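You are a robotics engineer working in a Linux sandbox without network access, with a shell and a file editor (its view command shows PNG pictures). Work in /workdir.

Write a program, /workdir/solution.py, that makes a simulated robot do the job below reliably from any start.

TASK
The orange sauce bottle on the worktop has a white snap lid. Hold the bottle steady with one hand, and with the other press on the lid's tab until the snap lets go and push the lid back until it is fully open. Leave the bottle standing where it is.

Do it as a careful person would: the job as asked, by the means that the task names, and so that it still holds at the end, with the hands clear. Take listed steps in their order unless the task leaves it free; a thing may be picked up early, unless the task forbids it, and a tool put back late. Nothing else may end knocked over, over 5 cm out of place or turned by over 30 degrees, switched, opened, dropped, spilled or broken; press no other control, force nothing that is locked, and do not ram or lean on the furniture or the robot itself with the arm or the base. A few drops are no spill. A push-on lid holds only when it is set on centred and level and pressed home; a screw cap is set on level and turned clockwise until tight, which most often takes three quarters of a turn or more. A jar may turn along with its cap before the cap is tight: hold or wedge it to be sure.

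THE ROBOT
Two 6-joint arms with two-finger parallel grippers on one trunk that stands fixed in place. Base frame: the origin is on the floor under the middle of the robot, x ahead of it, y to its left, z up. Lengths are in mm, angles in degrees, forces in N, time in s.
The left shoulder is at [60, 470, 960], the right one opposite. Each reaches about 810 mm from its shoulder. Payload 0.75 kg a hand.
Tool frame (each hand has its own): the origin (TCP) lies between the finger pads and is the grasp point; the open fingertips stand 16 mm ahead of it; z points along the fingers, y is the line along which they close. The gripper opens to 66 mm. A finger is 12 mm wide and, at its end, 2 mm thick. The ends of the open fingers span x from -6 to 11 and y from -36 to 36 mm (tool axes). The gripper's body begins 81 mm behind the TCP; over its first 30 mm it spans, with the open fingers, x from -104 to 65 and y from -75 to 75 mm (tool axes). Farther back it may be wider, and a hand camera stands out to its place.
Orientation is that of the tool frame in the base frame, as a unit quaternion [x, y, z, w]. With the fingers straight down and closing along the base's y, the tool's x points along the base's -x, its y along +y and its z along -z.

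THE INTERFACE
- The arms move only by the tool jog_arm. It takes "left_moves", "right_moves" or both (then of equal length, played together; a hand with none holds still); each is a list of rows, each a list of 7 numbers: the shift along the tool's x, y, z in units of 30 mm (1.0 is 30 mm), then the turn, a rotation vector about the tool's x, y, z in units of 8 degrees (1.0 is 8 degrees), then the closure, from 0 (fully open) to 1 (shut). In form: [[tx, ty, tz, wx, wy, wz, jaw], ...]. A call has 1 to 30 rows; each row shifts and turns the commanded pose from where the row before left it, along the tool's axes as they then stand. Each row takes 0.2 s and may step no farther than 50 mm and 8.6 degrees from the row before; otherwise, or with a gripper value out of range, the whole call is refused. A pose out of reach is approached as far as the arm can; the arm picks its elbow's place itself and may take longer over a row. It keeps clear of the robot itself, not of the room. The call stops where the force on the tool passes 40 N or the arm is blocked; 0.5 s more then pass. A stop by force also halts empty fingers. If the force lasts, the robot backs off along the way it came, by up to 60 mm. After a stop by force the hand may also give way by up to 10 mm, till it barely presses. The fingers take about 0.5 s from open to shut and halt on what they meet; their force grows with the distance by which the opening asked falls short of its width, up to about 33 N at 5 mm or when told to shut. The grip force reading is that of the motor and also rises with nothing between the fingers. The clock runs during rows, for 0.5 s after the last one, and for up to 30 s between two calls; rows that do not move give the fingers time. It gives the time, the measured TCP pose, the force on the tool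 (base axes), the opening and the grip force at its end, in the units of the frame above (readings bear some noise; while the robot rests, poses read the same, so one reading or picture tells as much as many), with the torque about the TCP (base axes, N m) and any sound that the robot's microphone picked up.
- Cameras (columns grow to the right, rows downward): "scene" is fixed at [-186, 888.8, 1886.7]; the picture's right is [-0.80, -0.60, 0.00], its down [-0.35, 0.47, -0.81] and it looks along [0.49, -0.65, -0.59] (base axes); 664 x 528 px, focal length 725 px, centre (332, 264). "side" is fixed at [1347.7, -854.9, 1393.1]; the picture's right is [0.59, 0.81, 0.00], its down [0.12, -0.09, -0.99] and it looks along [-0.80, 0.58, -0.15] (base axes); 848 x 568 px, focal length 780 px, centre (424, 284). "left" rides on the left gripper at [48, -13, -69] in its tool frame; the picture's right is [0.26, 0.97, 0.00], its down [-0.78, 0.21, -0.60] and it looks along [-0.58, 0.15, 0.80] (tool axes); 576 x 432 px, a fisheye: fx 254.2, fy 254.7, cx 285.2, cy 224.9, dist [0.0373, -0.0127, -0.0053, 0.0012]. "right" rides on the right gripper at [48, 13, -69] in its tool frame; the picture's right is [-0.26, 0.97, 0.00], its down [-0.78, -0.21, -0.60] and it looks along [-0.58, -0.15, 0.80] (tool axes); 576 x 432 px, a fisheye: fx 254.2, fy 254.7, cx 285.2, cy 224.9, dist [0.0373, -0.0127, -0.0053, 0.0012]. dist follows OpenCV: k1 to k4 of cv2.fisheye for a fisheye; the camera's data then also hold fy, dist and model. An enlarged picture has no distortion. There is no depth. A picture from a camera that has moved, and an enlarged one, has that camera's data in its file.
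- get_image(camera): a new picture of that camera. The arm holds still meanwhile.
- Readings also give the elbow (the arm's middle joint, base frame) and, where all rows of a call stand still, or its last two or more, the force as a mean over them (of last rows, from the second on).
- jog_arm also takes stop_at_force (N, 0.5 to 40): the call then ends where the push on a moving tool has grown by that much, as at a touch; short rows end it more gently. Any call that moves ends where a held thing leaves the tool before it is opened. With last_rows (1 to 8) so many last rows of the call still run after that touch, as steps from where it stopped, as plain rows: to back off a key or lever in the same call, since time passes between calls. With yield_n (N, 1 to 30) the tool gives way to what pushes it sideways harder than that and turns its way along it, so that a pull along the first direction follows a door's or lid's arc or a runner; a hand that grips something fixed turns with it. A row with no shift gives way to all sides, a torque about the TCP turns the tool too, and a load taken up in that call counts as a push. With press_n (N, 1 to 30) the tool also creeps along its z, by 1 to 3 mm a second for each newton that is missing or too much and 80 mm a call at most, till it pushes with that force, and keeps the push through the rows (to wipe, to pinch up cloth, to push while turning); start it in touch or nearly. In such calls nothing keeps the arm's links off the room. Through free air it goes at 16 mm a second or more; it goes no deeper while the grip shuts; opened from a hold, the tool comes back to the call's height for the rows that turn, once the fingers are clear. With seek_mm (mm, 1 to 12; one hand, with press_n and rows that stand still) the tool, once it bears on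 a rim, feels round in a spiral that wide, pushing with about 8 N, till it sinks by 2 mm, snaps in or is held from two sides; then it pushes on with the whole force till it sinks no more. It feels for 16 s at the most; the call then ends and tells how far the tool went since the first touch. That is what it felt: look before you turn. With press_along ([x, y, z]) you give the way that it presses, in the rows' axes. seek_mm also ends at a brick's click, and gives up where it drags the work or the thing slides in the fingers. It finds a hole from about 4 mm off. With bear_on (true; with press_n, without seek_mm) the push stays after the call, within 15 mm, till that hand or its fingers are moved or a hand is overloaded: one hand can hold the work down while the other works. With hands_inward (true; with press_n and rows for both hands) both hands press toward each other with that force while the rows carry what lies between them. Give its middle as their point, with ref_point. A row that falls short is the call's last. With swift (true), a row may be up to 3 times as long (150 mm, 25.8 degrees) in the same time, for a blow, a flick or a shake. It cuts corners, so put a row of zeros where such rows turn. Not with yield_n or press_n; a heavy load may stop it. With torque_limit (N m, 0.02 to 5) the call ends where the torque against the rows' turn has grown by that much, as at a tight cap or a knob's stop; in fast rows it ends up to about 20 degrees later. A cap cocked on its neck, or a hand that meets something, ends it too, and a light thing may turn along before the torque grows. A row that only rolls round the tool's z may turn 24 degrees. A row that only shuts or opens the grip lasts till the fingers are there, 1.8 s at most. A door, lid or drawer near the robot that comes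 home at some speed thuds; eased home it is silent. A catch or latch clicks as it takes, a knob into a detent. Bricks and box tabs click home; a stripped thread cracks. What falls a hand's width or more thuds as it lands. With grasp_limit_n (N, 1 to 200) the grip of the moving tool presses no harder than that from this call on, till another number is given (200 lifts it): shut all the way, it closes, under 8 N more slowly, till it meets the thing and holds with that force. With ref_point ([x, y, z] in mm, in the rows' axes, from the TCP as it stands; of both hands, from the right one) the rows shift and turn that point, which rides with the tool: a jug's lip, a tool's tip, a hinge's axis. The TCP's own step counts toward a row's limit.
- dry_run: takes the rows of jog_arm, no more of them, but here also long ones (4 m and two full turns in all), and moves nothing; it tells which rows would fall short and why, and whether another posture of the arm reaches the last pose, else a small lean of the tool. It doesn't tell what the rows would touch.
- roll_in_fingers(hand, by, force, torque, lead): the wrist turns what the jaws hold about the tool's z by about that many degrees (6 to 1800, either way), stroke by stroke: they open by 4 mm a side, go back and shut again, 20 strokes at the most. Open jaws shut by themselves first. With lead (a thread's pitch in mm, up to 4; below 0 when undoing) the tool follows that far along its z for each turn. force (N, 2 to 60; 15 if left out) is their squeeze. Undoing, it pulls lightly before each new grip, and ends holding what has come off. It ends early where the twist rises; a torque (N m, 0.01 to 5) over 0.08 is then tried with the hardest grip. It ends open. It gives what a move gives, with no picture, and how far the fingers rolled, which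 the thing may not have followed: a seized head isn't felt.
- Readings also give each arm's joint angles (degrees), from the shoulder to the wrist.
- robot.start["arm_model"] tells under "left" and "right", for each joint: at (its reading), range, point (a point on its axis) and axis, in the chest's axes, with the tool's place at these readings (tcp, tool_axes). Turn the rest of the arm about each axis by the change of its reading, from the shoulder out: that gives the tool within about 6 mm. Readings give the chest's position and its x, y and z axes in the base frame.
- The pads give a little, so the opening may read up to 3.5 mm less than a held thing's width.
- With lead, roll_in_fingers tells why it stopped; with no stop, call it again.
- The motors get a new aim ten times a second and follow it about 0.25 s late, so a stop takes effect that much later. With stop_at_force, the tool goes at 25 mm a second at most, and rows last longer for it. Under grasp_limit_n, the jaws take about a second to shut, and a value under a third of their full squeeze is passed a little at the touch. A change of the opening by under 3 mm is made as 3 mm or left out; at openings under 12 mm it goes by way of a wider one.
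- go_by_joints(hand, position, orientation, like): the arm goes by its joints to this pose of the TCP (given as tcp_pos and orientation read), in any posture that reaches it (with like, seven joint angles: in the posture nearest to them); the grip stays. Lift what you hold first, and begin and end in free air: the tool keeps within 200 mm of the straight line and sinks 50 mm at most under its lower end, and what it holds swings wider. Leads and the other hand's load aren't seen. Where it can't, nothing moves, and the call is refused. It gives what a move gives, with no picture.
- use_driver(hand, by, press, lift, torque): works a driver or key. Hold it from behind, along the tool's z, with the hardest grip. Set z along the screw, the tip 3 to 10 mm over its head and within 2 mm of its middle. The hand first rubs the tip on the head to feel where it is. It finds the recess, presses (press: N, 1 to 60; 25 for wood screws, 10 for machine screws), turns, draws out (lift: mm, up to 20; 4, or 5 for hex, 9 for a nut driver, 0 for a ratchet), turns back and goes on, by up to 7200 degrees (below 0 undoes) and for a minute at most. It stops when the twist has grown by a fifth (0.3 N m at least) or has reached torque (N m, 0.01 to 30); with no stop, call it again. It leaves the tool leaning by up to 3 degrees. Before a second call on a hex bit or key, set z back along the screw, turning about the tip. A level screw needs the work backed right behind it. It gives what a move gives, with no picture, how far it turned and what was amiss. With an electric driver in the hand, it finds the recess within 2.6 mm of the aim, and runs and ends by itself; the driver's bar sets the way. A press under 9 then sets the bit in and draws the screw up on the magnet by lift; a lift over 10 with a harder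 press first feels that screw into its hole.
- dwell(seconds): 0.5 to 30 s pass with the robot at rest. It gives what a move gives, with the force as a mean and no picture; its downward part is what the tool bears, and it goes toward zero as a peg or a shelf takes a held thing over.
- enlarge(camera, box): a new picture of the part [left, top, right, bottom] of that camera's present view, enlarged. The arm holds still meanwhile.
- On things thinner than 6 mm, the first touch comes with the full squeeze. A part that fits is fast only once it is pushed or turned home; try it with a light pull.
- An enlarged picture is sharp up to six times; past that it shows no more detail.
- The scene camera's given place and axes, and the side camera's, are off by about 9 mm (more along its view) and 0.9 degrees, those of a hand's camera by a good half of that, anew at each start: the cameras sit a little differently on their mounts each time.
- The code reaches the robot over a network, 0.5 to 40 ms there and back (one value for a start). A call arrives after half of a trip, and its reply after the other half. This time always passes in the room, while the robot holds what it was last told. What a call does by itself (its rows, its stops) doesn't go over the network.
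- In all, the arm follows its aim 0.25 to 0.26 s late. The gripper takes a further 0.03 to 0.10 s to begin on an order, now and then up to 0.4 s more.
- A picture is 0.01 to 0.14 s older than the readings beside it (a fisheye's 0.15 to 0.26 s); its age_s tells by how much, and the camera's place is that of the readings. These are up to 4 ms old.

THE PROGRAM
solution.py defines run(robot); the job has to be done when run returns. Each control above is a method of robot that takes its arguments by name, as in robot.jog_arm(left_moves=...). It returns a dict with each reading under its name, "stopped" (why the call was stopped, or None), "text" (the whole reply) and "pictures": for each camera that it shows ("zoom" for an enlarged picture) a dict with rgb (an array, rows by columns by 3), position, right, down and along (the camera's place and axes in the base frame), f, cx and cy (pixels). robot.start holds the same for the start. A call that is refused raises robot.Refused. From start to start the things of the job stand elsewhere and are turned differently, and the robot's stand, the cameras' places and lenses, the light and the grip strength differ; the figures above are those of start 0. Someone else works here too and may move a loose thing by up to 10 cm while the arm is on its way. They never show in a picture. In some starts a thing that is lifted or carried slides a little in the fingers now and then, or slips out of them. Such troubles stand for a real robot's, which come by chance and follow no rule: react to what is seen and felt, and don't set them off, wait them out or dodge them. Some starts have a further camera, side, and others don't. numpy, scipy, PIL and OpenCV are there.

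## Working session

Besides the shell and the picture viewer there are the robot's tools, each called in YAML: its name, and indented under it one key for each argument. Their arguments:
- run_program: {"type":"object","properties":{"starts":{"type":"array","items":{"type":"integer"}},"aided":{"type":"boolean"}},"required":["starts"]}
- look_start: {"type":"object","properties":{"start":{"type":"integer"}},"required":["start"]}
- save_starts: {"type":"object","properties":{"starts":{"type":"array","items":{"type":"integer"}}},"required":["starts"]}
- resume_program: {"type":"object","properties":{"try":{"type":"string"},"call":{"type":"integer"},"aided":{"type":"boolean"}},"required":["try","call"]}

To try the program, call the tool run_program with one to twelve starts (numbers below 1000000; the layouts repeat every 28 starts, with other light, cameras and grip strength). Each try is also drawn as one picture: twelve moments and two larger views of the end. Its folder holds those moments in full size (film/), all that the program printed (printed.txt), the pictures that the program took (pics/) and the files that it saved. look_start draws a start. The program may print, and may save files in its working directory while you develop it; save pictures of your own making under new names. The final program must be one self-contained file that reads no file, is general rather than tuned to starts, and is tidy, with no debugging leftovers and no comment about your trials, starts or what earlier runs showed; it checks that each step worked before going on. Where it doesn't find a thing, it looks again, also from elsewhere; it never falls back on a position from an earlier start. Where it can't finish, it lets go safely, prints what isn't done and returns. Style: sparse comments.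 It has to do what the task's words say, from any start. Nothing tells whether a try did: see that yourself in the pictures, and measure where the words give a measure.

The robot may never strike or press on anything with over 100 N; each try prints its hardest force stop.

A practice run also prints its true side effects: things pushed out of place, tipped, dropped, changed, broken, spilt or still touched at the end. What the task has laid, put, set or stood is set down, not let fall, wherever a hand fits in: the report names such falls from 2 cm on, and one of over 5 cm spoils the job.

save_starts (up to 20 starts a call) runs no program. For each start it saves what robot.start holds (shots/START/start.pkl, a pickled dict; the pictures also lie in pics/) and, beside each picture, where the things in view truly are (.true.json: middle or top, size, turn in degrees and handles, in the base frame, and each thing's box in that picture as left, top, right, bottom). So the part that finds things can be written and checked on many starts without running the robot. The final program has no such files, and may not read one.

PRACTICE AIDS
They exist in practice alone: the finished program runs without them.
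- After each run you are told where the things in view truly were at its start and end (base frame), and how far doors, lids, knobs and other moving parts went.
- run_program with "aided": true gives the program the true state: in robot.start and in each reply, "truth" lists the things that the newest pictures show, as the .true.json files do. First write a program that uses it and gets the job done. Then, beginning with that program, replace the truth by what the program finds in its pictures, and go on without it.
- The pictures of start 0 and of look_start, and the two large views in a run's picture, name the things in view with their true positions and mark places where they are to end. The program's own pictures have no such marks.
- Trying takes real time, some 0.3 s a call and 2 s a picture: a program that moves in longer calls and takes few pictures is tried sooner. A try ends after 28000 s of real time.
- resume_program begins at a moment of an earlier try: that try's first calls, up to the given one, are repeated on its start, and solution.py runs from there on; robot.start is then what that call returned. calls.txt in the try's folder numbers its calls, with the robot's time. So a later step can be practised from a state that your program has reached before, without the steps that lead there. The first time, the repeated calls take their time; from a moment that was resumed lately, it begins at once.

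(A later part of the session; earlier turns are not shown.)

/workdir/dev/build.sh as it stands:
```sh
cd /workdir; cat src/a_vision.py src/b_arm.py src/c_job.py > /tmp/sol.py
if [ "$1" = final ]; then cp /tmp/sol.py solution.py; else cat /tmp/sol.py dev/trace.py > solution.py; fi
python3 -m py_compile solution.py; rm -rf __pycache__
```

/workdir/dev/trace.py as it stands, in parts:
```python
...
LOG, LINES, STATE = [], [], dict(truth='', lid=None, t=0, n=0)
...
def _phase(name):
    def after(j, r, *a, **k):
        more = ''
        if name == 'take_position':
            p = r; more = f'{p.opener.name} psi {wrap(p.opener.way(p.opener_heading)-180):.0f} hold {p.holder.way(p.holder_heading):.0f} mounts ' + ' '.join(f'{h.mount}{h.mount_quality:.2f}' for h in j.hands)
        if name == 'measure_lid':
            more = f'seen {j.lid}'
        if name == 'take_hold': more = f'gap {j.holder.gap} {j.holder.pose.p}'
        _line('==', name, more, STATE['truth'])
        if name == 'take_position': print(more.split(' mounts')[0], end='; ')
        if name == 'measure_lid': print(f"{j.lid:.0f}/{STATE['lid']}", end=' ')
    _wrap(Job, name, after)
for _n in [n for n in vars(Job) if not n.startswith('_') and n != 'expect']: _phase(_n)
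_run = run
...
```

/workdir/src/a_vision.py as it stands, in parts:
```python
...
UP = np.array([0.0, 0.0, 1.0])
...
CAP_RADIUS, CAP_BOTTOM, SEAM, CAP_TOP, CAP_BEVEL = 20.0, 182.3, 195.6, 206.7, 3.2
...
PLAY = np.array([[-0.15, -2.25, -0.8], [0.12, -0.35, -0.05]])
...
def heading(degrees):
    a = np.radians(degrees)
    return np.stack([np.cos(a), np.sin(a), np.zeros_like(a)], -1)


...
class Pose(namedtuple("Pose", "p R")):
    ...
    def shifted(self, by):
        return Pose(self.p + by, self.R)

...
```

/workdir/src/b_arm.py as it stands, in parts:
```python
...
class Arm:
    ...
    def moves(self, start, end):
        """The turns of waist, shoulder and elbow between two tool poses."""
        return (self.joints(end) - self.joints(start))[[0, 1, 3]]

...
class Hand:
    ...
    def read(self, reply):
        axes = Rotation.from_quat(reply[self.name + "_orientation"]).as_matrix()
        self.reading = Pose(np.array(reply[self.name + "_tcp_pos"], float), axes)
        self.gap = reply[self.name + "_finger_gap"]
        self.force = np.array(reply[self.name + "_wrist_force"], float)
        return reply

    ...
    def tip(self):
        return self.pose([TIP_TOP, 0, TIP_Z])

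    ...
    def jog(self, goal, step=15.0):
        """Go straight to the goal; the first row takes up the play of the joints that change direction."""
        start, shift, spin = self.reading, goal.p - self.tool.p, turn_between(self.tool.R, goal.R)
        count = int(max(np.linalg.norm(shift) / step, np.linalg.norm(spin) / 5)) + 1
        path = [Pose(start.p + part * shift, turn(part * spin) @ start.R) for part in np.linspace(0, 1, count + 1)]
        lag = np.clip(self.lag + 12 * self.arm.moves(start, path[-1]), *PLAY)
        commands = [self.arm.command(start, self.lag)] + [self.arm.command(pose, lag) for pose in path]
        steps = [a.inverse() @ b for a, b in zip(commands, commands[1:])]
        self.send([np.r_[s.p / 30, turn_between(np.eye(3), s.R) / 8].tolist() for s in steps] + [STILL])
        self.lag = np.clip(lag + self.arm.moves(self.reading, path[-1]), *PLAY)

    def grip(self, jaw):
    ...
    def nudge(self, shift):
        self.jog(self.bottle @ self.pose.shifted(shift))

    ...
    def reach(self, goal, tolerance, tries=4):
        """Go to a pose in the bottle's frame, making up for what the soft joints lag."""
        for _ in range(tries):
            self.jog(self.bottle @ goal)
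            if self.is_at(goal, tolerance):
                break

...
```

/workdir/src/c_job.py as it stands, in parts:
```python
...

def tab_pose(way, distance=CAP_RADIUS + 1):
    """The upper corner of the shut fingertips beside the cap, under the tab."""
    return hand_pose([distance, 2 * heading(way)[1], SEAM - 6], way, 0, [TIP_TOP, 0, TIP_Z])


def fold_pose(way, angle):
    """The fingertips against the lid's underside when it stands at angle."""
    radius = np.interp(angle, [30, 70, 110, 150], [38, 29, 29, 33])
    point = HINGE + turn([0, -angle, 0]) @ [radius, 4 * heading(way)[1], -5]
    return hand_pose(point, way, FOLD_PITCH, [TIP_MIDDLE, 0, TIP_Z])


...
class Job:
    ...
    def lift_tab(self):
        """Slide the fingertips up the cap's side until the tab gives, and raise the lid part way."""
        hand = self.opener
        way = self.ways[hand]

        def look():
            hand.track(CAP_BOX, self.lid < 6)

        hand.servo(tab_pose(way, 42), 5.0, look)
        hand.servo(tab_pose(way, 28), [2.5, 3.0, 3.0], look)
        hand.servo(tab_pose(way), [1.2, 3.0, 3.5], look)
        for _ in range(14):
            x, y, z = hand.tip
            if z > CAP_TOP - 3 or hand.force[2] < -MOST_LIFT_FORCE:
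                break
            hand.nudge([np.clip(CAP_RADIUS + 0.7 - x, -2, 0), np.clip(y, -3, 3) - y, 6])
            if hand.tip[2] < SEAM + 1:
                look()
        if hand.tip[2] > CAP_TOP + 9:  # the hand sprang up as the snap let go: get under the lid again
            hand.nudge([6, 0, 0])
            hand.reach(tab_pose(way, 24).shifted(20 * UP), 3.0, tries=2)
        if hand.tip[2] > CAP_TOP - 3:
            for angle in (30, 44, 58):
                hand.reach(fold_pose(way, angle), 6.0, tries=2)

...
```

```bash
cd /workdir && cut -c1-165 runs/017_start15/trace.txt | grep -v "== measure_lid\|== inspect"
```

```text
[  1   0.0] search q 0.93 0.28 lead 0.80 [ 401.7 -140.1 1088.9] yaw 133 B[383, -120, 1012] y-137 t0 L-0.0
[  1   0.0] == locate  B[383, -120, 1012] y-137 t0 L-0.0
[  3   5.6]   jog l tip [ 82.8   7.8 285.5] err [-0.4  3.1  0.7] F [ 2.1 -2.2  7.4] lag [ 0.1 -0.4 -0.1] B[383, -120, 1012] y-137 t0 L-0.0
[  5   5.6] search q 0.75 0.94 lead 0.72 [ 381.1 -118.2 1101.3] yaw 134 B[383, -120, 1012] y-137 t0 L-0.0
[  7  10.7]   jog r tip [-33.2  74.7 288.5] err [ 2.1 -0.8  3.5] F [0.  0.2 5.8] lag [-0.1 -0.3 -0.1] B[383, -120, 1012] y-137 t0 L-0.0
[  9  10.7] search q 0.83 0.93 lead 0.70 [ 380.7 -119.9 1095. ] yaw 136 B[383, -120, 1012] y-137 t0 L-0.0
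[  9  10.7] == take_position left psi 2 hold -68 mounts [ 1.8  1.3 -1.3]0.99 [ 2.6 -0.2 -3. ]0.96 B[383, -120, 1012] y-137 t0 L-0.0
[ 10  13.9]   jog r tip [-27.   69.  225.1] err [0.3 2.  2. ] F [ 2.3 -1.9  5.7] lag [ 0.1 -0.3 -0.1] B[383, -120, 1012] y-137 t0 L-0.0
[ 11  13.9]  track q 0.80 0.95 moved [-0.6  1.3  1.5] turn [ 0.5 -0.1  0. ]
[ 12  15.8]   jog r tip [-23.8  45.4 173.7] err [-3.7 -2.8  1.8] F [ 1.2 -1.   7. ] lag [ 0.1 -0.3 -0.1] B[383, -120, 1012] y-137 t0 L-0.0
[ 13  15.8]  track q 0.82 0.95 moved [-0.6  0.1  1. ] turn [ 0.2 -0.3 -0.2]
[ 14  17.2]   jog r tip [ -6.9  19.8 172.3] err [ 1.7 -0.8  0.2] F [-9.2 -8.5 -1.1] lag [-0.1 -0.5 -0.7] B[383, -120, 1012] y-137 t0 L-0.0
[ 15  17.2]  track q 0.85 1.00 moved [-0.4 -0.9  0.2] turn [ 0.1 -0.   0.4]
[ 16  18.4]   jog r tip [-10.   18.7 171.6] err [-1.4 -1.8 -0.4] F [-11.3  -4.7   0.4] lag [-0.1 -0.6 -0.5] B[383, -120, 1012] y-137 t0 L-0.0
[ 17  18.4]  track q 0.84 0.98 moved [-0.4 -0.1 -0.4] turn [-0.1  0.   0.1]
[ 18  19.8]   jog r tip [ -3.7   2.4 171.6] err [-2.1 -1.6  1.5] F [-9.2 -9.2 -0.4] lag [ 0.1 -0.6 -0.1] B[383, -120, 1012] y-137 t0 L-0.0
[ 19  21.1]   jog r tip [  2.5 -15.2 171.5] err [-2.3 -3.5  3.3] F [-9.2 -8.  -0.3] lag [ 0.1 -0.8 -0.1] B[383, -120, 1012] y-137 t0 L-0.0
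[ 20  22.2]   jog r tip [  5.6 -14.7 170.6] err [ 0.7 -3.1  2.4] F [12.8  6.1 -4.2] lag [-0.1 -2.2 -0.1] B[383, -120, 1012] y-137 t0 L-0.0
[ 21  23.3]   jog r tip [  4.5 -11.7 168.3] err [-0.2  0.   0.2] F [13.2  6.9 -3.8] lag [-0.1 -2.2 -0.3] B[383, -120, 1012] y-137 t0 L-0.0
[ 22  23.3]  track q 0.84 0.90 moved [-0.7 -0.1 -0.1] turn [ 0.2 -0.2 -0.1]
[ 23  24.9]   grip r tip [  4.1 -11.  168.8] F [11.   6.7 -0.8] gap 45.0 B[382, -120, 1012] y-137 t1 L-0.0
[ 24  27.0]   bear_down r tip [  6.3  -8.2 170.6] F [ 1.9  2.1 22.6] gap 44.6 B[380, -120, 1012] y-137 t2 L-0.0
[ 25  27.0]  track q 0.79 0.78 moved [4.3 4.4 1.4] turn [ 0.2 -1.7  0.5]
[ 25  27.0] == take_hold gap 44.6 [ -1.9   4.  158.9] B[380, -120, 1012] y-137 t2 L-0.0
[ 26  27.0]  track q 0.74 0.86 moved [4.6 3.8 1.3] turn [-0.2 -1.8  0.2]
[ 27  28.7]   jog l tip [ 62.6   0.4 225.5] err [ 1.3 -1.8 -0.7] F [  6.6 -17.7   1.1] lag [ 0.1 -2.1 -0.7] B[380, -120, 1012] y-137 t2 L-0.0
[ 27  28.7]   grip l tip [ 62.6   0.4 225.5] F [  6.6 -17.7   1.1] gap 66.0 B[380, -120, 1012] y-137 t2 L-0.0
[ 28  28.7]  track q 0.69 0.70 moved [-0.6 -1.5 -1.9] turn [0.2 0.2 0.1]
[ 29  28.7]  lid 4.0 peak 0.75 margin 0.35
[ 30  30.8]   grip l tip [ 64.    1.8 226.9] F [  6.3 -16.6  -0.2] gap 0.0 B[380, -120, 1012] y-137 t2 L-0.0
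[ 31  32.3]   jog l tip [ 43.   -0.8 188.4] err [ 1.  -0.8 -1. ] F [-0.1 -1.1  6.2] lag [-0.1 -0.3 -0.3] B[380, -120, 1012] y-137 t2 L-0.0
[ 32  32.3]  track q 0.75 0.92 moved [-1.6 -2.4  0.2] turn [ 0.2 -0.3  0.2]
[ 33  33.7]   jog l tip [ 29.5  -1.  187.5] err [ 1.6 -1.  -1.9] F [-6.9 16.9 -2.3] lag [-0.1 -0.3 -0.8] B[380, -120, 1012] y-137 t2 L-0.0
[ 34  33.7]  track q 0.45 0.85 moved [0.2 0.4 0.5] turn [-0.   0.2  0.1]
[ 35  34.9]   jog l tip [ 24.7   0.4 187.4] err [ 3.7  0.5 -2.2] F [-7.2 17.2 -0.1] lag [-0.1 -0.3 -0.8] B[380, -120, 1012] y-137 t2 L-0.0
[ 36  36.0]   jog l tip [ 20.9   0.8 189.1] err [-0.1  0.8 -0.5] F [-6.6 16.2 -0.4] lag [-0.1 -0.4 -0.7] B[380, -120, 1012] y-137 t2 L-0.0
[ 37  36.0]  track q 0.25 0.92 moved [-0.   0.4  0.3] turn [ 0.1 -0.   0.1]
[ 38  37.3]   jog l tip [ 19.5   0.7 191.5] err [-0.2  0.7 -5. ] F [-0.9  0.8 -9. ] lag [-0.1 -2.2 -0.8] B[380, -120, 1012] y-137 t2 L-0.0
[ 39  37.3]  track q 0.10 0.87 moved [-0.1  0.3  0.1] turn [0.  0.1 0.1]
[ 40  38.5]   jog l tip [ 18.5   1.  193.8] err [ 0.4  0.7 -5.2] F [ -2.1   2.2 -11.8] lag [-0.1 -2.2 -0.8] B[380, -120, 1012] y-137 t1 L0.2
[ 41  38.5]  track q 0.05 0.89 moved [-0.9 -0.3  0.1] turn [0.1 0.3 0.1]
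[ 42  39.7]   jog l tip [ 19.2   1.2 193.9] err [ 1.3  0.4 -7.3] F [ -1.2   0.9 -12. ] lag [-0.1 -2.2 -0.8] B[380, -120, 1012] y-137 t1 L0.4
[ 43  39.7]  track q 0.05 0.88 moved [-0.1  0.2  0. ] turn [0.1 0.2 0.1]
[ 44  40.9]   jog l tip [ 18.6   2.  194.2] err [ 0.7  1.3 -6.9] F [ -2.4   1.9 -15.2] lag [-0.1 -2.2 -0.8] B[381, -120, 1012] y-137 t1 L0.7
[ 45  40.9]  track q 0.10 0.88 moved [-0.5 -0.   0.1] turn [0.1 0.3 0.1]
[ 46  42.1]   jog l tip [ 20.5   1.3 214.2] err [ 2.5 -0.3 12.3] F [-1.9  1.6 -8.8] lag [-0.1 -1.3 -0.7] B[380, -120, 1012] y-137 t1 L22.7
[ 47  43.5]   jog l tip [ 17.1  -1.  229.3] err [ 2.  -0.8 11.6] F [-1.2  0.2 -8.6] lag [-0.1 -1.5 -0.8] B[380, -120, 1012] y-137 t1 L22.7
[ 48  44.6]   jog l tip [ 16.6  -2.9 224.9] err [ 1.6 -2.6  7.5] F [ 2.2 -8.9  1.6] lag [ 0.1 -0.3 -0.5] B[380, -120, 1012] y-136 t1 L20.8
[ 49  45.7]   jog l tip [ 11.4  -5.2 229.7] err [ 3.3 -5.   6.5] F [-8.7 17.8 -3. ] lag [ 0.1 -0.3 -0.8] B[380, -120, 1012] y-136 t1 L24.0
[ 50  46.8]   jog l tip [  6.9  -5.5 230.3] err [-1.3 -5.1  6.9] F [-5.8 20.4  3. ] lag [ 0.1 -0.3 -0.2] B[382, -122, 1012] y-136 t1 L24.6
[ 51  47.9]   jog l tip [ -0.4  -5.  237.3] err [-1.1 -4.6 10.3] F [-9.  21.4  2.3] lag [ 0.1 -0.3 -0.1] B[382, -122, 1012] y-136 t1 L37.6
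[ 52  49.0]   jog l tip [ -1.5  -4.  237.5] err [-2.2 -3.6 10.4] F [-0.3  6.3 10.3] lag [ 0.1 -0.3 -0.1] B[382, -123, 1012] y-136 t1 L37.5
[ 52  49.0] == lift_tab  B[382, -123, 1012] y-136 t1 L37.5
[ 53  50.3]   jog l tip [ 13.7   8.2 224. ] err [  0.5  11.6 -18.9] F [  6.9 -16.   -0.8] lag [-0.1 -2.2 -0.8] B[381, -121, 1012] y-136 t1 L18.3
[ 54  52.0]    TEXT jog_arm ['heard: click']
[ 54  52.0]   jog l tip [ 61.6   5.3 218.1] err [ 0.5  2.9 -7.6] F [  7.9 -18.5   0.5] lag [-0.  -2.2 -0.4] B[381, -121, 1012] y-136 t1 L-0.0
[ 55  53.1]   jog l tip [ 62.1   3.5 223.6] err [ 0.8  1.1 -2.4] F [ 0.9 -4.  -5.6] lag [-0.1 -2.2 -0.8] B[381, -121, 1012] y-136 t1 L-0.0
[ 56  54.9]   grip l tip [ 61.8   2.5 225.7] F [ 0.4 -6.7 -4.1] gap 66.0 B[381, -121, 1012] y-136 t1 L-0.0
[ 57  54.9]  track q 0.69 0.77 moved [-0.9  2.2  0.1] turn [-0.  -0.1 -0. ]
[ 58  54.9]  lid 2.0 peak 0.71 margin 0.37
[ 59  56.9]   grip l tip [ 62.7   0.5 227.6] F [ 1.9 -8.  -2.8] gap 0.0 B[381, -121, 1012] y-136 t1 L-0.0
[ 60  58.4]   jog l tip [ 44.8   2.1 187.7] err [ 2.8  2.1 -1.7] F [ 1.1 -3.4  5.8] lag [-0.1 -0.3 -0.6] B[381, -121, 1012] y-136 t1 L-0.0
[ 61  58.4]  track q 0.75 0.88 moved [ 0.1 -2.7 -0.7] turn [ 0.2 -0.2  0.2]
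[ 62  59.8]   jog l tip [ 29.2  -2.1 183.2] err [ 1.2 -2.  -6.3] F [-6.6 17.2  0.1] lag [-0.  -0.4 -0.8] B[381, -121, 1012] y-136 t1 L-0.0
[ 63  60.9]   jog l tip [ 27.2  -2.  189.6] err [-0.8 -1.9  0. ] F [-2.8 11.1 -1.9] lag [ 0.1 -1.3 -0.7] B[381, -121, 1012] y-136 t1 L-0.0
[ 64  60.9]  track q 0.25 0.91 moved [-0.1  0.   0.3] turn [-0.2  0.2  0.1]
[ 65  62.1]   jog l tip [ 21.7   1.  187.4] err [ 0.7  1.1 -2.1] F [-7.2 15.8 -1.2] lag [-0.1 -0.5 -0.8] B[381, -121, 1012] y-136 t1 L-0.0
[ 66  62.1]  track q 0.30 0.88 moved [-0.   0.2 -0.1] turn [0.  0.1 0.1]
[ 67  63.3]   jog l tip [ 20.4   1.2 190. ] err [ 0.1  0.7 -5.1] F [-1.9  0.9 -8.5] lag [-0.1 -2.2 -0.8] B[381, -121, 1012] y-136 t1 L-0.0
[ 68  63.3]  track q 0.25 0.89 moved [ 0.  -0.   0.3] turn [-0.   0.1  0.1]
[ 69  64.5]   jog l tip [ 20.6   1.3 194.4] err [ 1.6  0.3 -2.9] F [-2.   0.4 -9.2] lag [-0.1 -2.1 -0.8] B[381, -121, 1012] y-136 t1 L0.0
[ 70  64.5]  track q 0.05 0.86 moved [ 0.1 -0.1 -0.1] turn [-0.1  0.2  0. ]
[ 71  65.7]   jog l tip [ 20.5   1.3 194.8] err [ 1.5  0.3 -7.2] F [ -1.    1.3 -12.3] lag [-0.1 -2.2 -0.8] B[381, -121, 1012] y-136 t1 L0.3
[ 72  65.7]  track q 0.05 0.88 moved [-0.1  0.3  0.3] turn [-0.   0.1  0.1]
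[ 73  66.9]   jog l tip [ 20.    0.9 194.8] err [ 1.   0.1 -7.2] F [ -0.8   1.7 -13.9] lag [-0.1 -2.2 -0.8] B[381, -121, 1012] y-136 t1 L0.7
[ 74  66.9]  track q 0.05 0.88 moved [0.  0.1 0.1] turn [0.2 0.2 0.1]
[ 75  68.1]   jog l tip [ 21.5  -0.2 213.1] err [ 2.7 -0.6 10.4] F [ 0.3  1.  -7.8] lag [-0.1 -1.3 -0.8] B[381, -121, 1012] y-136 t1 L20.3
[ 76  69.5]   jog l tip [ 16.1   1.6 220.9] err [1.1 1.7 3.6] F [-3.2  4.  -6.4] lag [-0.1 -0.6 -0.8] B[381, -121, 1012] y-136 t1 L30.1
[ 77  70.6]   jog l tip [ 11.4  -3.2 237.4] err [ 3.1 -2.9 13.8] F [-8.  16.5 -3.6] lag [-0.1 -0.3 -0.8] B[381, -121, 1012] y-136 t1 L37.2
[ 78  71.7]   jog l tip [  9.2  -1.6 231.1] err [ 1.  -1.4  7.7] F [-4.5 13.2  1.9] lag [ 0.1 -0.3 -0.6] B[381, -121, 1012] y-136 t1 L29.7
[ 79  72.8]   jog l tip [  2.   -1.5 237.1] err [ 1.3 -1.4 10.1] F [-9.5 16.7  4.6] lag [-0.1 -0.3 -0.4] B[382, -122, 1012] y-136 t1 L38.8
[ 80  73.9]   jog l tip [  0.6  -1.4 232.7] err [-0.  -1.1  5.8] F [-8.6 14.   7.3] lag [ 0.  -0.3 -0.1] B[384, -124, 1012] y-136 t2 L30.8
[ 80  73.9] == lift_tab  B[384, -124, 1012] y-136 t2 L30.8
[ 81  75.2]   jog l tip [ 11.4  -0.4 224.3] err [ -4.1   1.  -14. ] F [  7.6 -14.5   2.1] lag [ 0.1 -2.2 -0.1] B[382, -122, 1012] y-136 t1 L18.0
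[ 82  76.9]   jog l tip [ 61.3   5.6 220.4] err [ 0.1  3.1 -5.5] F [  7.8 -18.6   1. ] lag [-0.  -2.2 -0.4] B[381, -121, 1012] y-136 t1 L9.4
[ 83  78.6]   grip l tip [ 62.6   5.9 221.3] F [  6.4 -17.5   0.2] gap 66.0 B[381, -121, 1012] y-136 t1 L9.4
[ 84  78.6]  track q 0.68 0.84 moved [-1.2  1.1  0.2] turn [-0.3 -0.1 -0.4]
[ 85  78.6]  lid 10.0 peak 0.96 margin 0.69
[ 86  80.6]   grip l tip [ 64.    5.3 221.6] F [  4.9 -14.   -0.5] gap 0.0 B[381, -121, 1012] y-136 t0 L9.4
[ 87  82.1]   jog l tip [ 43.    0.3 184.9] err [ 1.1  0.3 -4.4] F [-0.8  0.9  5.5] lag [-0.1 -0.4 -0.4] B[381, -121, 1012] y-136 t0 L9.3
[ 88  82.1]  track q 0.75 0.79 moved [ 0.5 -2.3 -1. ] turn [-0.4 -0.4  0.1]
[ 89  83.3]   jog l tip [ 30.7  -1.6 186.9] err [ 2.7 -1.5 -2.7] F [-7.2 14.2  0.1] lag [-0.1 -0.3 -0.8] B[381, -121, 1012] y-136 t0 L9.3
[ 90  84.4]   jog l tip [ 27.3  -0.1 189.5] err [-0.8 -0.  -0.2] F [-6.4 12.3 -0.1] lag [-0.1 -0.6 -0.7] B[381, -121, 1012] y-136 t0 L9.3
[ 91  84.4]  track q 0.30 0.60 moved [-0.4  0.   0.5] turn [ 0.1  0.1 -0. ]
[ 92  85.6]   jog l tip [ 21.5   1.1 186.4] err [ 0.5  1.1 -3.2] F [-7.5 16.  -1.2] lag [-0.1 -0.6 -0.8] B[381, -121, 1012] y-136 t0 L9.3
[ 93  85.6]  track q 0.35 0.73 moved [-0.   0.   0.2] turn [ 0.1 -0.1  0. ]
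[ 94  86.8]   jog l tip [ 20.3   1.5 186.3] err [ 0.4  0.7 -7.3] F [-1.2  0.8 -8.9] lag [-0.1 -2.2 -0.8] B[381, -121, 1012] y-135 t0 L9.3
[ 95  86.8]  track q 0.35 0.76 moved [ 0.3  0.2 -0. ] turn [ 0.1  0.1 -0. ]
[ 96  88.0]   jog l tip [ 19.5   1.6 191.2] err [ 0.9  0.6 -2.6] F [-1.8  1.3 -9.4] lag [-0.1 -2.2 -0.8] B[381, -121, 1012] y-135 t0 L9.3
[ 97  88.0]  track q 0.15 0.87 moved [-0.1  0.1  0.3] turn [-0.1  0.1  0. ]
[ 98  89.2]   jog l tip [ 18.8   0.8 197.4] err [ 0.7 -0.5 -1.3] F [-1.7 -0.4 -9.4] lag [-0.1 -2.1 -0.8] B[381, -121, 1012] y-135 t0 L9.3
[ 99  90.3]   jog l tip [ 19.6  -0.2 205.2] err [ 0.8 -0.9  1.7] F [-1.6  1.3 -9.2] lag [-0.1 -2.  -0.8] B[381, -121, 1012] y-135 t0 L14.8
[100  91.4]   jog l tip [ 16.7   0.8 220.5] err [1.7 1.  3.2] F [-2.6  0.6 -8.8] lag [-0.1 -1.9 -0.8] B[381, -121, 1012] y-135 t0 L30.3
[101  92.5]   jog l tip [  9.9  -0.5 230.8] err [ 1.7 -0.3  7.4] F [-8.8 17.3 -1.6] lag [-0.1 -0.3 -0.8] B[381, -121, 1012] y-135 t0 L44.4
[102  93.6]   jog l tip [  7.3  -0.7 223.6] err [-0.8 -0.6  0.5] F [-6.4 12.7 -0.5] lag [-0.  -0.4 -0.6] B[381, -121, 1012] y-135 t0 L47.2
[103  94.7]   jog l tip [  1.   -2.  224.4] err [ 0.4 -1.8 -2.3] F [-8.4 16.6 -2.1] lag [-0.1 -0.3 -0.8] B[381, -121, 1012] y-135 t0 L54.4
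[103  94.7] == lift_tab  B[381, -121, 1012] y-135 t0 L54.4
[104  96.0]   jog l tip [ 12.7  -0.8 229.3] err [-3.3  1.2 -1. ] F [  8.8 -19.6   0.2] lag [ 0.1 -2.2 -0.1] B[381, -121, 1012] y-135 t0 L55.2
[105  97.8]   jog l tip [ 61.5   0.2 228.6] err [ 0.2 -2.2  2.6] F [  7.4 -17.6   1.2] lag [ 0.1 -1.8 -0.1] B[381, -121, 1012] y-135 t0 L55.1
[106  99.5]   grip l tip [ 62.2   0.2 229.2] F [  5.6 -17.3  -0.9] gap 66.0 B[381, -121, 1012] y-135 t0 L55.1
[107  99.5]  track q 0.69 0.81 moved [-0.   1.9  0.3] turn [-0.   0.3  0.1]
[108  99.5]  lid 56.0 peak 0.76 margin 0.17
[109 101.5]   grip l tip [ 62.8  -1.6 228.8] F [  5.1 -12.5  -0.6] gap 0.0 B[381, -121, 1012] y-135 t0 L55.1
[110 103.0]   jog l tip [ 28.7  -3.3 227.6] err [ 0.9 -3.   5.3] F [-8.  15.8 -3.6] lag [-0.  -0.3 -0.8] B[381, -121, 1012] y-135 t0 L55.1
[111 104.1]   jog l tip [ 27.6   0.2 221.4] err [-0.   0.4 -0.6] F [-4.1 16.4 -3.1] lag [-0.  -0.5 -0.7] B[381, -121, 1012] y-135 t0 L55.1
[112 105.5]   jog l tip [ 10.2   2.8 222.1] err [0.5 2.9 0.1] F [-7.8 17.7 -2.7] lag [-0.1 -0.4 -0.6] B[381, -121, 1012] y-135 t0 L55.1
[113 106.5]   jog l tip [  0.9   0.4 227. ] err [-0.5  0.5  0.5] F [-8.5 15.7 -0.8] lag [-0.1 -0.4 -0.5] B[381, -121, 1012] y-135 t0 L58.3
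[114 107.7]   jog l tip [ -8.2   0.4 229.2] err [-1.5  0.7  0.5] F [-9.6 18.5 -3.1] lag [-0.1 -0.8 -0.3] B[381, -121, 1012] y-135 t0 L71.9
[115 108.8]   jog l tip [-15.5   0.  230.4] err [-1.2  0.2 -1. ] F [-8.7 18.5 -2.6] lag [-0.1 -0.7 -0.6] B[381, -121, 1012] y-135 t0 L83.3
[116 109.9]   jog l tip [-24.9   0.7 229.1] err [-2.6  0.8 -2.8] F [-9.7 18.9 -0.6] lag [-0.  -0.9 -0.2] B[381, -121, 1012] y-135 t0 L101.2
[117 111.0]   jog l tip [-31.1  -1.7 231.1] err [-0.6 -1.6  0. ] F [-9.4 19.4 -2.1] lag [ 0.1 -0.3 -0.8] B[381, -121, 1012] y-135 t0 L113.7
[118 112.1]   jog l tip [-40.2  -2.5 228. ] err [-1.3 -2.3 -0.5] F [-8.4 18.4 -0.8] lag [ 0.  -0.6 -0.5] B[381, -121, 1012] y-135 t0 L134.2
[119 113.2]   jog l tip [-48.2  -2.  224. ] err [-1.7 -1.7  0.6] F [-9.8 19.   1.1] lag [-0.  -0.7 -0.2] B[381, -121, 1012] y-135 t0 L150.0
[120 114.3]   jog l tip [-49.7  -1.1 223.9] err [-0.5  0.8  4.9] F [-10.   18.3   3.3] lag [-0.1 -0.3 -0.1] B[381, -122, 1012] y-135 t0 L150.0
[121 115.6]   jog l tip [-50.7  -1.5 224.5] err [-0.1 -0.3  5.4] F [-2.3  1.2  6.9] lag [-0.1 -0.3 -0.1] B[381, -122, 1012] y-135 t0 L150.0
[122 116.7]   jog l tip [-51.   -1.9 224.6] err [ 0.6 -0.4  4.8] F [ 0.6 -6.1 11.5] lag [-0.1 -0.3 -0.1] B[381, -122, 1012] y-135 t0 L150.0
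[122 116.7] == fold_lid  B[381, -122, 1012] y-135 t0 L150.0
[123 118.0]   jog l tip [-38.5  -2.7 220.5] err [-2.4 -0.8 -9.8] F [ 10.5 -19.4   1.5] lag [ 0.1 -2.2 -0.2] B[381, -121, 1012] y-135 t0 L150.0
[124 120.3]   jog l tip [ 62.6   1.9 218.8] err [ 1.4 -0.5 -7. ] F [  7.  -17.7   0.8] lag [ 0.1 -2.2 -0.8] B[381, -121, 1012] y-135 t0 L150.0
[125 121.4]   jog l tip [ 62.1   1.9 220.9] err [ 0.9 -0.5 -4.9] F [-0.8  2.9 -5.5] lag [ 0.1 -1.9 -0.8] B[381, -121, 1012] y-135 t0 L150.0
[126 123.1]   grip l tip [ 62.    2.1 223.2] F [ 2.7 -3.5 -2.7] gap 66.0 B[381, -121, 1012] y-135 t0 L150.0
[127 123.1]  track q 0.73 0.89 moved [ 0.6 -0.  -0.3] turn [-0.2  0.   0.1]
[128 123.1]  lid 150.0 peak 1.04 margin 0.31
[128 123.1] == open_lid  B[381, -121, 1012] y-135 t0 L150.0
[130 125.2]   ease_off r tip [ -0.3 -14.  167.3] F [ 0.2 -3.   0.9] gap 44.6 B[381, -121, 1012] y-134 t0 L150.0
[131 126.7]   grip r tip [  3.8 -13.8 163.8] F [ 1.1 -2.1  2.5] gap 66.0 B[381, -121, 1012] y-134 t0 L150.0
[132 128.0]   jog r tip [  1.2  -2.3 165.7] err [ 0.9 -1.5 -7. ] F [12.   8.8 -4.6] lag [-0.1 -2.2 -0.1] B[381, -121, 1012] y-134 t0 L150.0
[133 129.2]   jog r tip [ -0.9  -0.3 172.3] err [-1.   0.4 -0.7] F [ 8.7  7.1 -3. ] lag [-0.1 -2.1 -0.3] B[381, -121, 1012] y-134 t0 L150.0
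[134 130.5]   jog r tip [ -7.4  17.6 174.4] err [-0.8  1.6  1.4] F [11.7  9.3 -3.5] lag [ 0.1 -1.8 -0.1] B[381, -121, 1012] y-134 t0 L150.0
[135 131.8]   jog r tip [-18.4  43.6 175.2] err [-0.3 -0.1  2.2] F [11.4  8.6 -3.1] lag [-0.1 -1.9 -0.1] B[381, -121, 1012] y-134 t0 L150.0
[136 134.3]   jog r tip [-32.2  80.7 286.5] err [-0.5  3.6  1.5] F [ 1.   2.9 -8.7] lag [ 0.1 -1.6 -0.8] B[381, -121, 1012] y-134 t0 L150.0
[136 134.3]   grip r tip [-32.2  80.7 286.5] F [ 1.   2.9 -8.7] gap 66.0 B[381, -121, 1012] y-134 t0 L150.0
[136 134.3] == withdraw  B[381, -121, 1012] y-134 t0 L150.0
[137 135.4]   jog l tip [ 62.2   2.4 225.4] err [ 1.  -0.  -0.5] F [  6.5 -15.8   0. ] lag [ 0.1 -2.  -0.2] B[381, -121, 1012] y-134 t0 L150.0
[137 135.4]   grip l tip [ 62.2   2.4 225.4] F [  6.5 -15.8   0. ] gap 66.0 B[381, -121, 1012] y-134 t0 L150.0
[138 135.4]  track q 0.79 0.91 moved [-0.5 -0.2 -0.5] turn [0.2 0.3 0.7]
[139 135.4]  lid 148.0 peak 1.05 margin 0.34
[139 135.4] == attempt  B[381, -121, 1012] y-134 t0 L150.0
[140 137.5]   jog l tip [ 84.9   2.6 282.3] err [ 1.7 -0.5 -2.4] F [ 1.6 -1.1 -5.6] lag [ 0.1 -2.  -0.8] B[381, -121, 1012] y-134 t0 L150.0
[140 137.5]   grip l tip [ 84.9   2.6 282.3] F [ 1.6 -1.1 -5.6] gap 66.0 B[381, -121, 1012] y-134 t0 L150.0
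[140 137.5] == withdraw  B[381, -121, 1012] y-134 t0 L150.0
[140 137.5] == withdraw  B[381, -121, 1012] y-134 t0 L150.0
[140 137.5] == withdraw  B[381, -121, 1012] y-134 t0 L150.0
[140 137.5] == withdraw  B[381, -121, 1012] y-134 t0 L150.0
[140 137.5] == withdraw  B[381, -121, 1012] y-134 t0 L150.0
[140 137.5] == withdraw  B[381, -121, 1012] y-134 t0 L150.0
[140 137.5] == clear_away  B[381, -121, 1012] y-134 t0 L150.0
[140 137.5]   grip l tip [ 84.9   2.6 282.3] F [ 1.6 -1.1 -5.6] gap 66.0 B[381, -121, 1012] y-134 t0 L150.0
[141 139.2]   jog l tip [140.9 -28.5 361.6] err [ 4.5 -0.1  9. ] F [  5.  -15.2   4.3] lag [-0.1 -1.6 -0.1] B[381, -121, 1012] y-134 t0 L150.0
[141 139.2]   grip r tip [-32.2  80.7 286.5] F [ 1.   2.9 -8.7] gap 66.0 B[381, -121, 1012] y-134 t0 L150.0
[142 140.9]   jog r tip [ -4.  139.5 361.3] err [0.7 5.4 4.6] F [ 2.7  0.2 -7.3] lag [ 0.1 -1.4 -0.8] B[381, -121, 1012] y-134 t0 L150.0
[142 140.9] == retire  B[381, -121, 1012] y-134 t0 L150.0
```

```bash
cd /workdir && python3 - <<'EOF'
p='src/b_arm.py'; s=open(p).read()
s=s.replace('''        lag = np.clip(self.lag + 12 * self.arm.moves(start, path[-1]), *PLAY)
''','''        lag = np.clip(self.lag + 12 * self.arm.moves(start, path[-1]), np.minimum(PLAY[0], self.lag), np.maximum(PLAY[1], self.lag))
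''')
s=s.replace('''        self.lag = np.clip(lag + self.arm.moves(self.reading, path[-1]), *PLAY)
''','''        moved, loaded = self.arm.moves(start, self.reading), PLAY + 0.4 * (PLAY - PLAY[::-1])
        held_back = np.clip(lag + self.arm.moves(self.reading, path[-1]), *loaded)
        self.lag = np.select([moved < -0.5, moved > 0.5], list(PLAY), held_back)
''')
open(p,'w').write(s)
p='src/c_job.py'; s=open(p).read()
s=s.replace('''        if hand.tip[2] > CAP_TOP + 9:  # the hand sprang up as the snap let go: get under the lid again
            hand.nudge([6, 0, 0])
            hand.reach(tab_pose(way, 24).shifted(20 * UP), 3.0, tries=2)
''','''        z = hand.tip[2]
        if z > CAP_TOP + 6:  # the hand sprang up as the snap let go: get under the lid again
            hand.nudge([5, 0, 0])
            hand.reach(tab_pose(way, CAP_RADIUS + 2.5, min(z - 8, CAP_TOP + 2)), 2.5, tries=3)
''')
s=s.replace('''def tab_pose(way, distance=CAP_RADIUS + 1):''','''def tab_pose(way, distance=CAP_RADIUS + 1, height=SEAM - 6):''')
s=s.replace("2 * heading(way)[1], SEAM - 6], way","2 * heading(way)[1], height], way")
s=s.replace("            for angle in (30, 44, 58):\n                hand.reach(fold_pose(way, angle), 6.0, tries=2)","            for angle in (30, 44, 58):\n                hand.reach(fold_pose(way, angle), 4.0, tries=2)")
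open(p,'w').write(s)
p='dev/trace.py'; s=open(p).read()
s=s.replace("if name == 'measure_lid': print(f\"{j.lid:.0f}/{STATE['lid']}\", end=' ')","if name == 'measure_lid': print(f\"{j.lid:.0f}/{STATE['lid']}\" if STATE['lid'] is not None else f'{j.lid:.0f}', end=' ')")
s=s.replace("and n != 'expect']","and n not in ('expect', 'withdraw', 'inspect')]")
open(p,'w').write(s)
EOF
sh dev/build.sh
```

```text
(no output)
```

run_program:
  starts: [15,24,25,27,20,19,29,37]
  aided: true

```text
start 15: the program ran to its end; ended at 89 s after 87 calls; force stops 0; side effects: none; picture: runs/018_start15/film.png
truly, at the start (base frame, mm): burger sauce bottle middle [383.0, -120.0, 1012.0], turned -137.0 degrees; burger sauce bottle flip lid middle [383.0, -120.0, 1114.0], turned to -0.0 degrees (shut 0.0, open 150.0)
truly, at the end (base frame, mm): burger sauce bottle middle [383.0, -120.0, 1012.0], turned -135.0 degrees; burger sauce bottle flip lid middle [411.0, -148.0, 1118.0], turned to 150.0 degrees (shut 0.0, open 150.0)
truly, parts that move: burger sauce bottle flip lid turns from 0 (shut) to 150 (open) degrees: -0 at the start, -0 to 150 on the way, 150 at the end; casserole drawer slides from 0 (shut) to 456 (open) mm: 0 at the start, 0 to 0 on the way, 0 at the end
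left psi 2 hold -68; 2/-0.0 62/62.6 152/150.0 148/150.0 The bottle stands and its lid is fully open (seen at 148 degrees).

start 24: the program ran to its end; ended at 95 s after 85 calls; force stops 0; side effects: none; picture: runs/018_start24/film.png
truly, at the start (base frame, mm): burger sauce bottle middle [570.0, 84.0, 1012.0], turned -150.0 degrees; burger sauce bottle flip lid middle [570.0, 84.0, 1114.0], turned to -0.0 degrees (shut 0.0, open 150.0)
truly, at the end (base frame, mm): burger sauce bottle middle [570.0, 84.0, 1012.0], turned -149.0 degrees; burger sauce bottle flip lid middle [591.0, 50.0, 1118.0], turned to 150.0 degrees (shut 0.0, open 150.0)
truly, parts that move: burger sauce bottle flip lid turns from 0 (shut) to 150 (open) degrees: -0 at the start, -0 to 150 on the way, 150 at the end; casserole drawer slides from 0 (shut) to 456 (open) mm: 0 at the start, 0 to 0 on the way, 0 at the end
left psi 5 hold -61; 2/-0.0 56/57.0 148/150.0 150/150.0 The bottle stands and its lid is fully open (seen at 150 degrees).

start 25: the program ran to its end; ended at 98 s after 95 calls; force stops 0; side effects: none; picture: runs/018_start25/film.png
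truly, at the start (base frame, mm): burger sauce bottle middle [464.0, -86.0, 1012.0], turned -147.0 degrees; burger sauce bottle flip lid middle [464.0, -86.0, 1114.0], turned to -0.0 degrees (shut 0.0, open 150.0)
truly, at the end (base frame, mm): burger sauce bottle middle [465.0, -85.0, 1012.0], turned -147.0 degrees; burger sauce bottle flip lid middle [487.0, -118.0, 1118.0], turned to 150.0 degrees (shut 0.0, open 150.0)
truly, parts that move: burger sauce bottle flip lid turns from 0 (shut) to 150 (open) degrees: -0 at the start, -0 to 150 on the way, 150 at the end
left psi -15 hold -63; 0/-0.0 62/61.8 150/150.0 148/150.0 The bottle stands and its lid is fully open (seen at 148 degrees).

start 27: the program ran to its end; ended at 87 s after 82 calls; force stops 0; side effects: none; picture: runs/018_start27/film.png
truly, at the start (base frame, mm): burger sauce bottle middle [421.0, -137.0, 1012.0], turned -171.0 degrees; burger sauce bottle flip lid middle [421.0, -137.0, 1114.0], turned to -0.0 degrees (shut 0.0, open 150.0)
truly, at the end (base frame, mm): burger sauce bottle middle [422.0, -136.0, 1012.0], turned -170.0 degrees; burger sauce bottle flip lid middle [429.0, -175.0, 1118.0], turned to 150.0 degrees (shut 0.0, open 150.0)
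truly, parts that move: burger sauce bottle flip lid turns from 0 (shut) to 150 (open) degrees: -0 at the start, -0 to 150 on the way, 150 at the end
left psi 5 hold -40; 2/-0.0 58/58.2 148/150.0 148/150.0 The bottle stands and its lid is fully open (seen at 148 degrees).

start 20: the program ran to its end; ended at 92 s after 85 calls; force stops 0; side effects: none; picture: runs/018_start20/film.png
truly, at the start (base frame, mm): burger sauce bottle middle [435.0, -23.0, 1012.0], turned 154.0 degrees; burger sauce bottle flip lid middle [435.0, -23.0, 1114.0], turned to -0.0 degrees (shut 0.0, open 150.0)
truly, at the end (base frame, mm): burger sauce bottle middle [436.0, -22.0, 1012.0], turned 154.0 degrees; burger sauce bottle flip lid middle [419.0, -57.0, 1118.0], turned to 150.0 degrees (shut 0.0, open 150.0)
truly, parts that move: burger sauce bottle flip lid turns from 0 (shut) to 150 (open) degrees: -0 at the start, -0 to 150 on the way, 150 at the end
left psi 27 hold -28; 2/-0.0 58/57.1 148/150.0 148/150.0 The bottle stands and its lid is fully open (seen at 148 degrees).

start 19: the program ran to its end; ended at 95 s after 84 calls; force stops 0; side effects: none; picture: runs/018_start19/film.png
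truly, at the start (base frame, mm): burger sauce bottle middle [524.0, 63.0, 1012.0], turned -46.0 degrees; burger sauce bottle flip lid middle [524.0, 63.0, 1114.0], turned to -0.0 degrees (shut 0.0, open 150.0)
truly, at the end (base frame, mm): burger sauce bottle middle [525.0, 62.0, 1012.0], turned -46.0 degrees; burger sauce bottle flip lid middle [554.0, 89.0, 1118.0], turned to 150.0 degrees (shut 0.0, open 150.0)
truly, parts that move: burger sauce bottle flip lid turns from 0 (shut) to 150 (open) degrees: -0 at the start, -0 to 150 on the way, 150 at the end; casserole drawer slides from 0 (shut) to 456 (open) mm: 0 at the start, 0 to 0 on the way, 0 at the end
right psi 21 hold 84; 0/-0.0 46/45.5 148/150.0 152/150.0 The bottle stands and its lid is fully open (seen at 152 degrees).

start 29: the program ran to its end; ended at 93 s after 87 calls; force stops 0; side effects: none; picture: runs/018_start29/film.png
truly, at the start (base frame, mm): burger sauce bottle middle [529.0, -64.0, 1012.0], turned -163.0 degrees; burger sauce bottle flip lid middle [529.0, -64.0, 1114.0], turned to -0.0 degrees (shut 0.0, open 150.0)
truly, at the end (base frame, mm): burger sauce bottle middle [530.0, -62.0, 1012.0], turned -159.0 degrees; burger sauce bottle flip lid middle [544.0, -99.0, 1118.0], turned to 150.0 degrees (shut 0.0, open 150.0)
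truly, parts that move: burger sauce bottle flip lid turns from 0 (shut) to 150 (open) degrees: -0 at the start, -0 to 150 on the way, 150 at the end; casserole drawer slides from 0 (shut) to 456 (open) mm: 0 at the start, 0 to 0 on the way, 0 at the end
left psi 4 hold -54; 2/-0.0 58/58.8 148/150.0 150/150.0 The bottle stands and its lid is fully open (seen at 150 degrees).

start 37: the program ran to its end; ended at 90 s after 83 calls; force stops 0; side effects: none; picture: runs/018_start37/film.png
truly, at the start (base frame, mm): burger sauce bottle middle [388.0, -132.0, 1012.0], turned -102.0 degrees; burger sauce bottle flip lid middle [388.0, -132.0, 1114.0], turned to -0.0 degrees (shut 0.0, open 150.0)
truly, at the end (base frame, mm): burger sauce bottle middle [389.0, -131.0, 1012.0], turned -103.0 degrees; burger sauce bottle flip lid middle [427.0, -140.0, 1118.0], turned to 150.0 degrees (shut 0.0, open 150.0)
truly, parts that move: burger sauce bottle flip lid turns from 0 (shut) to 150 (open) degrees: -0 at the start, -0 to 150 on the way, 150 at the end; casserole drawer slides from 0 (shut) to 456 (open) mm: 0 at the start, 0 to 0 on the way, 0 at the end
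left psi -29 hold -95; 0/-0.0 60/59.7 150/150.0 148/150.0 The bottle stands and its lid is fully open (seen at 148 degrees).
```

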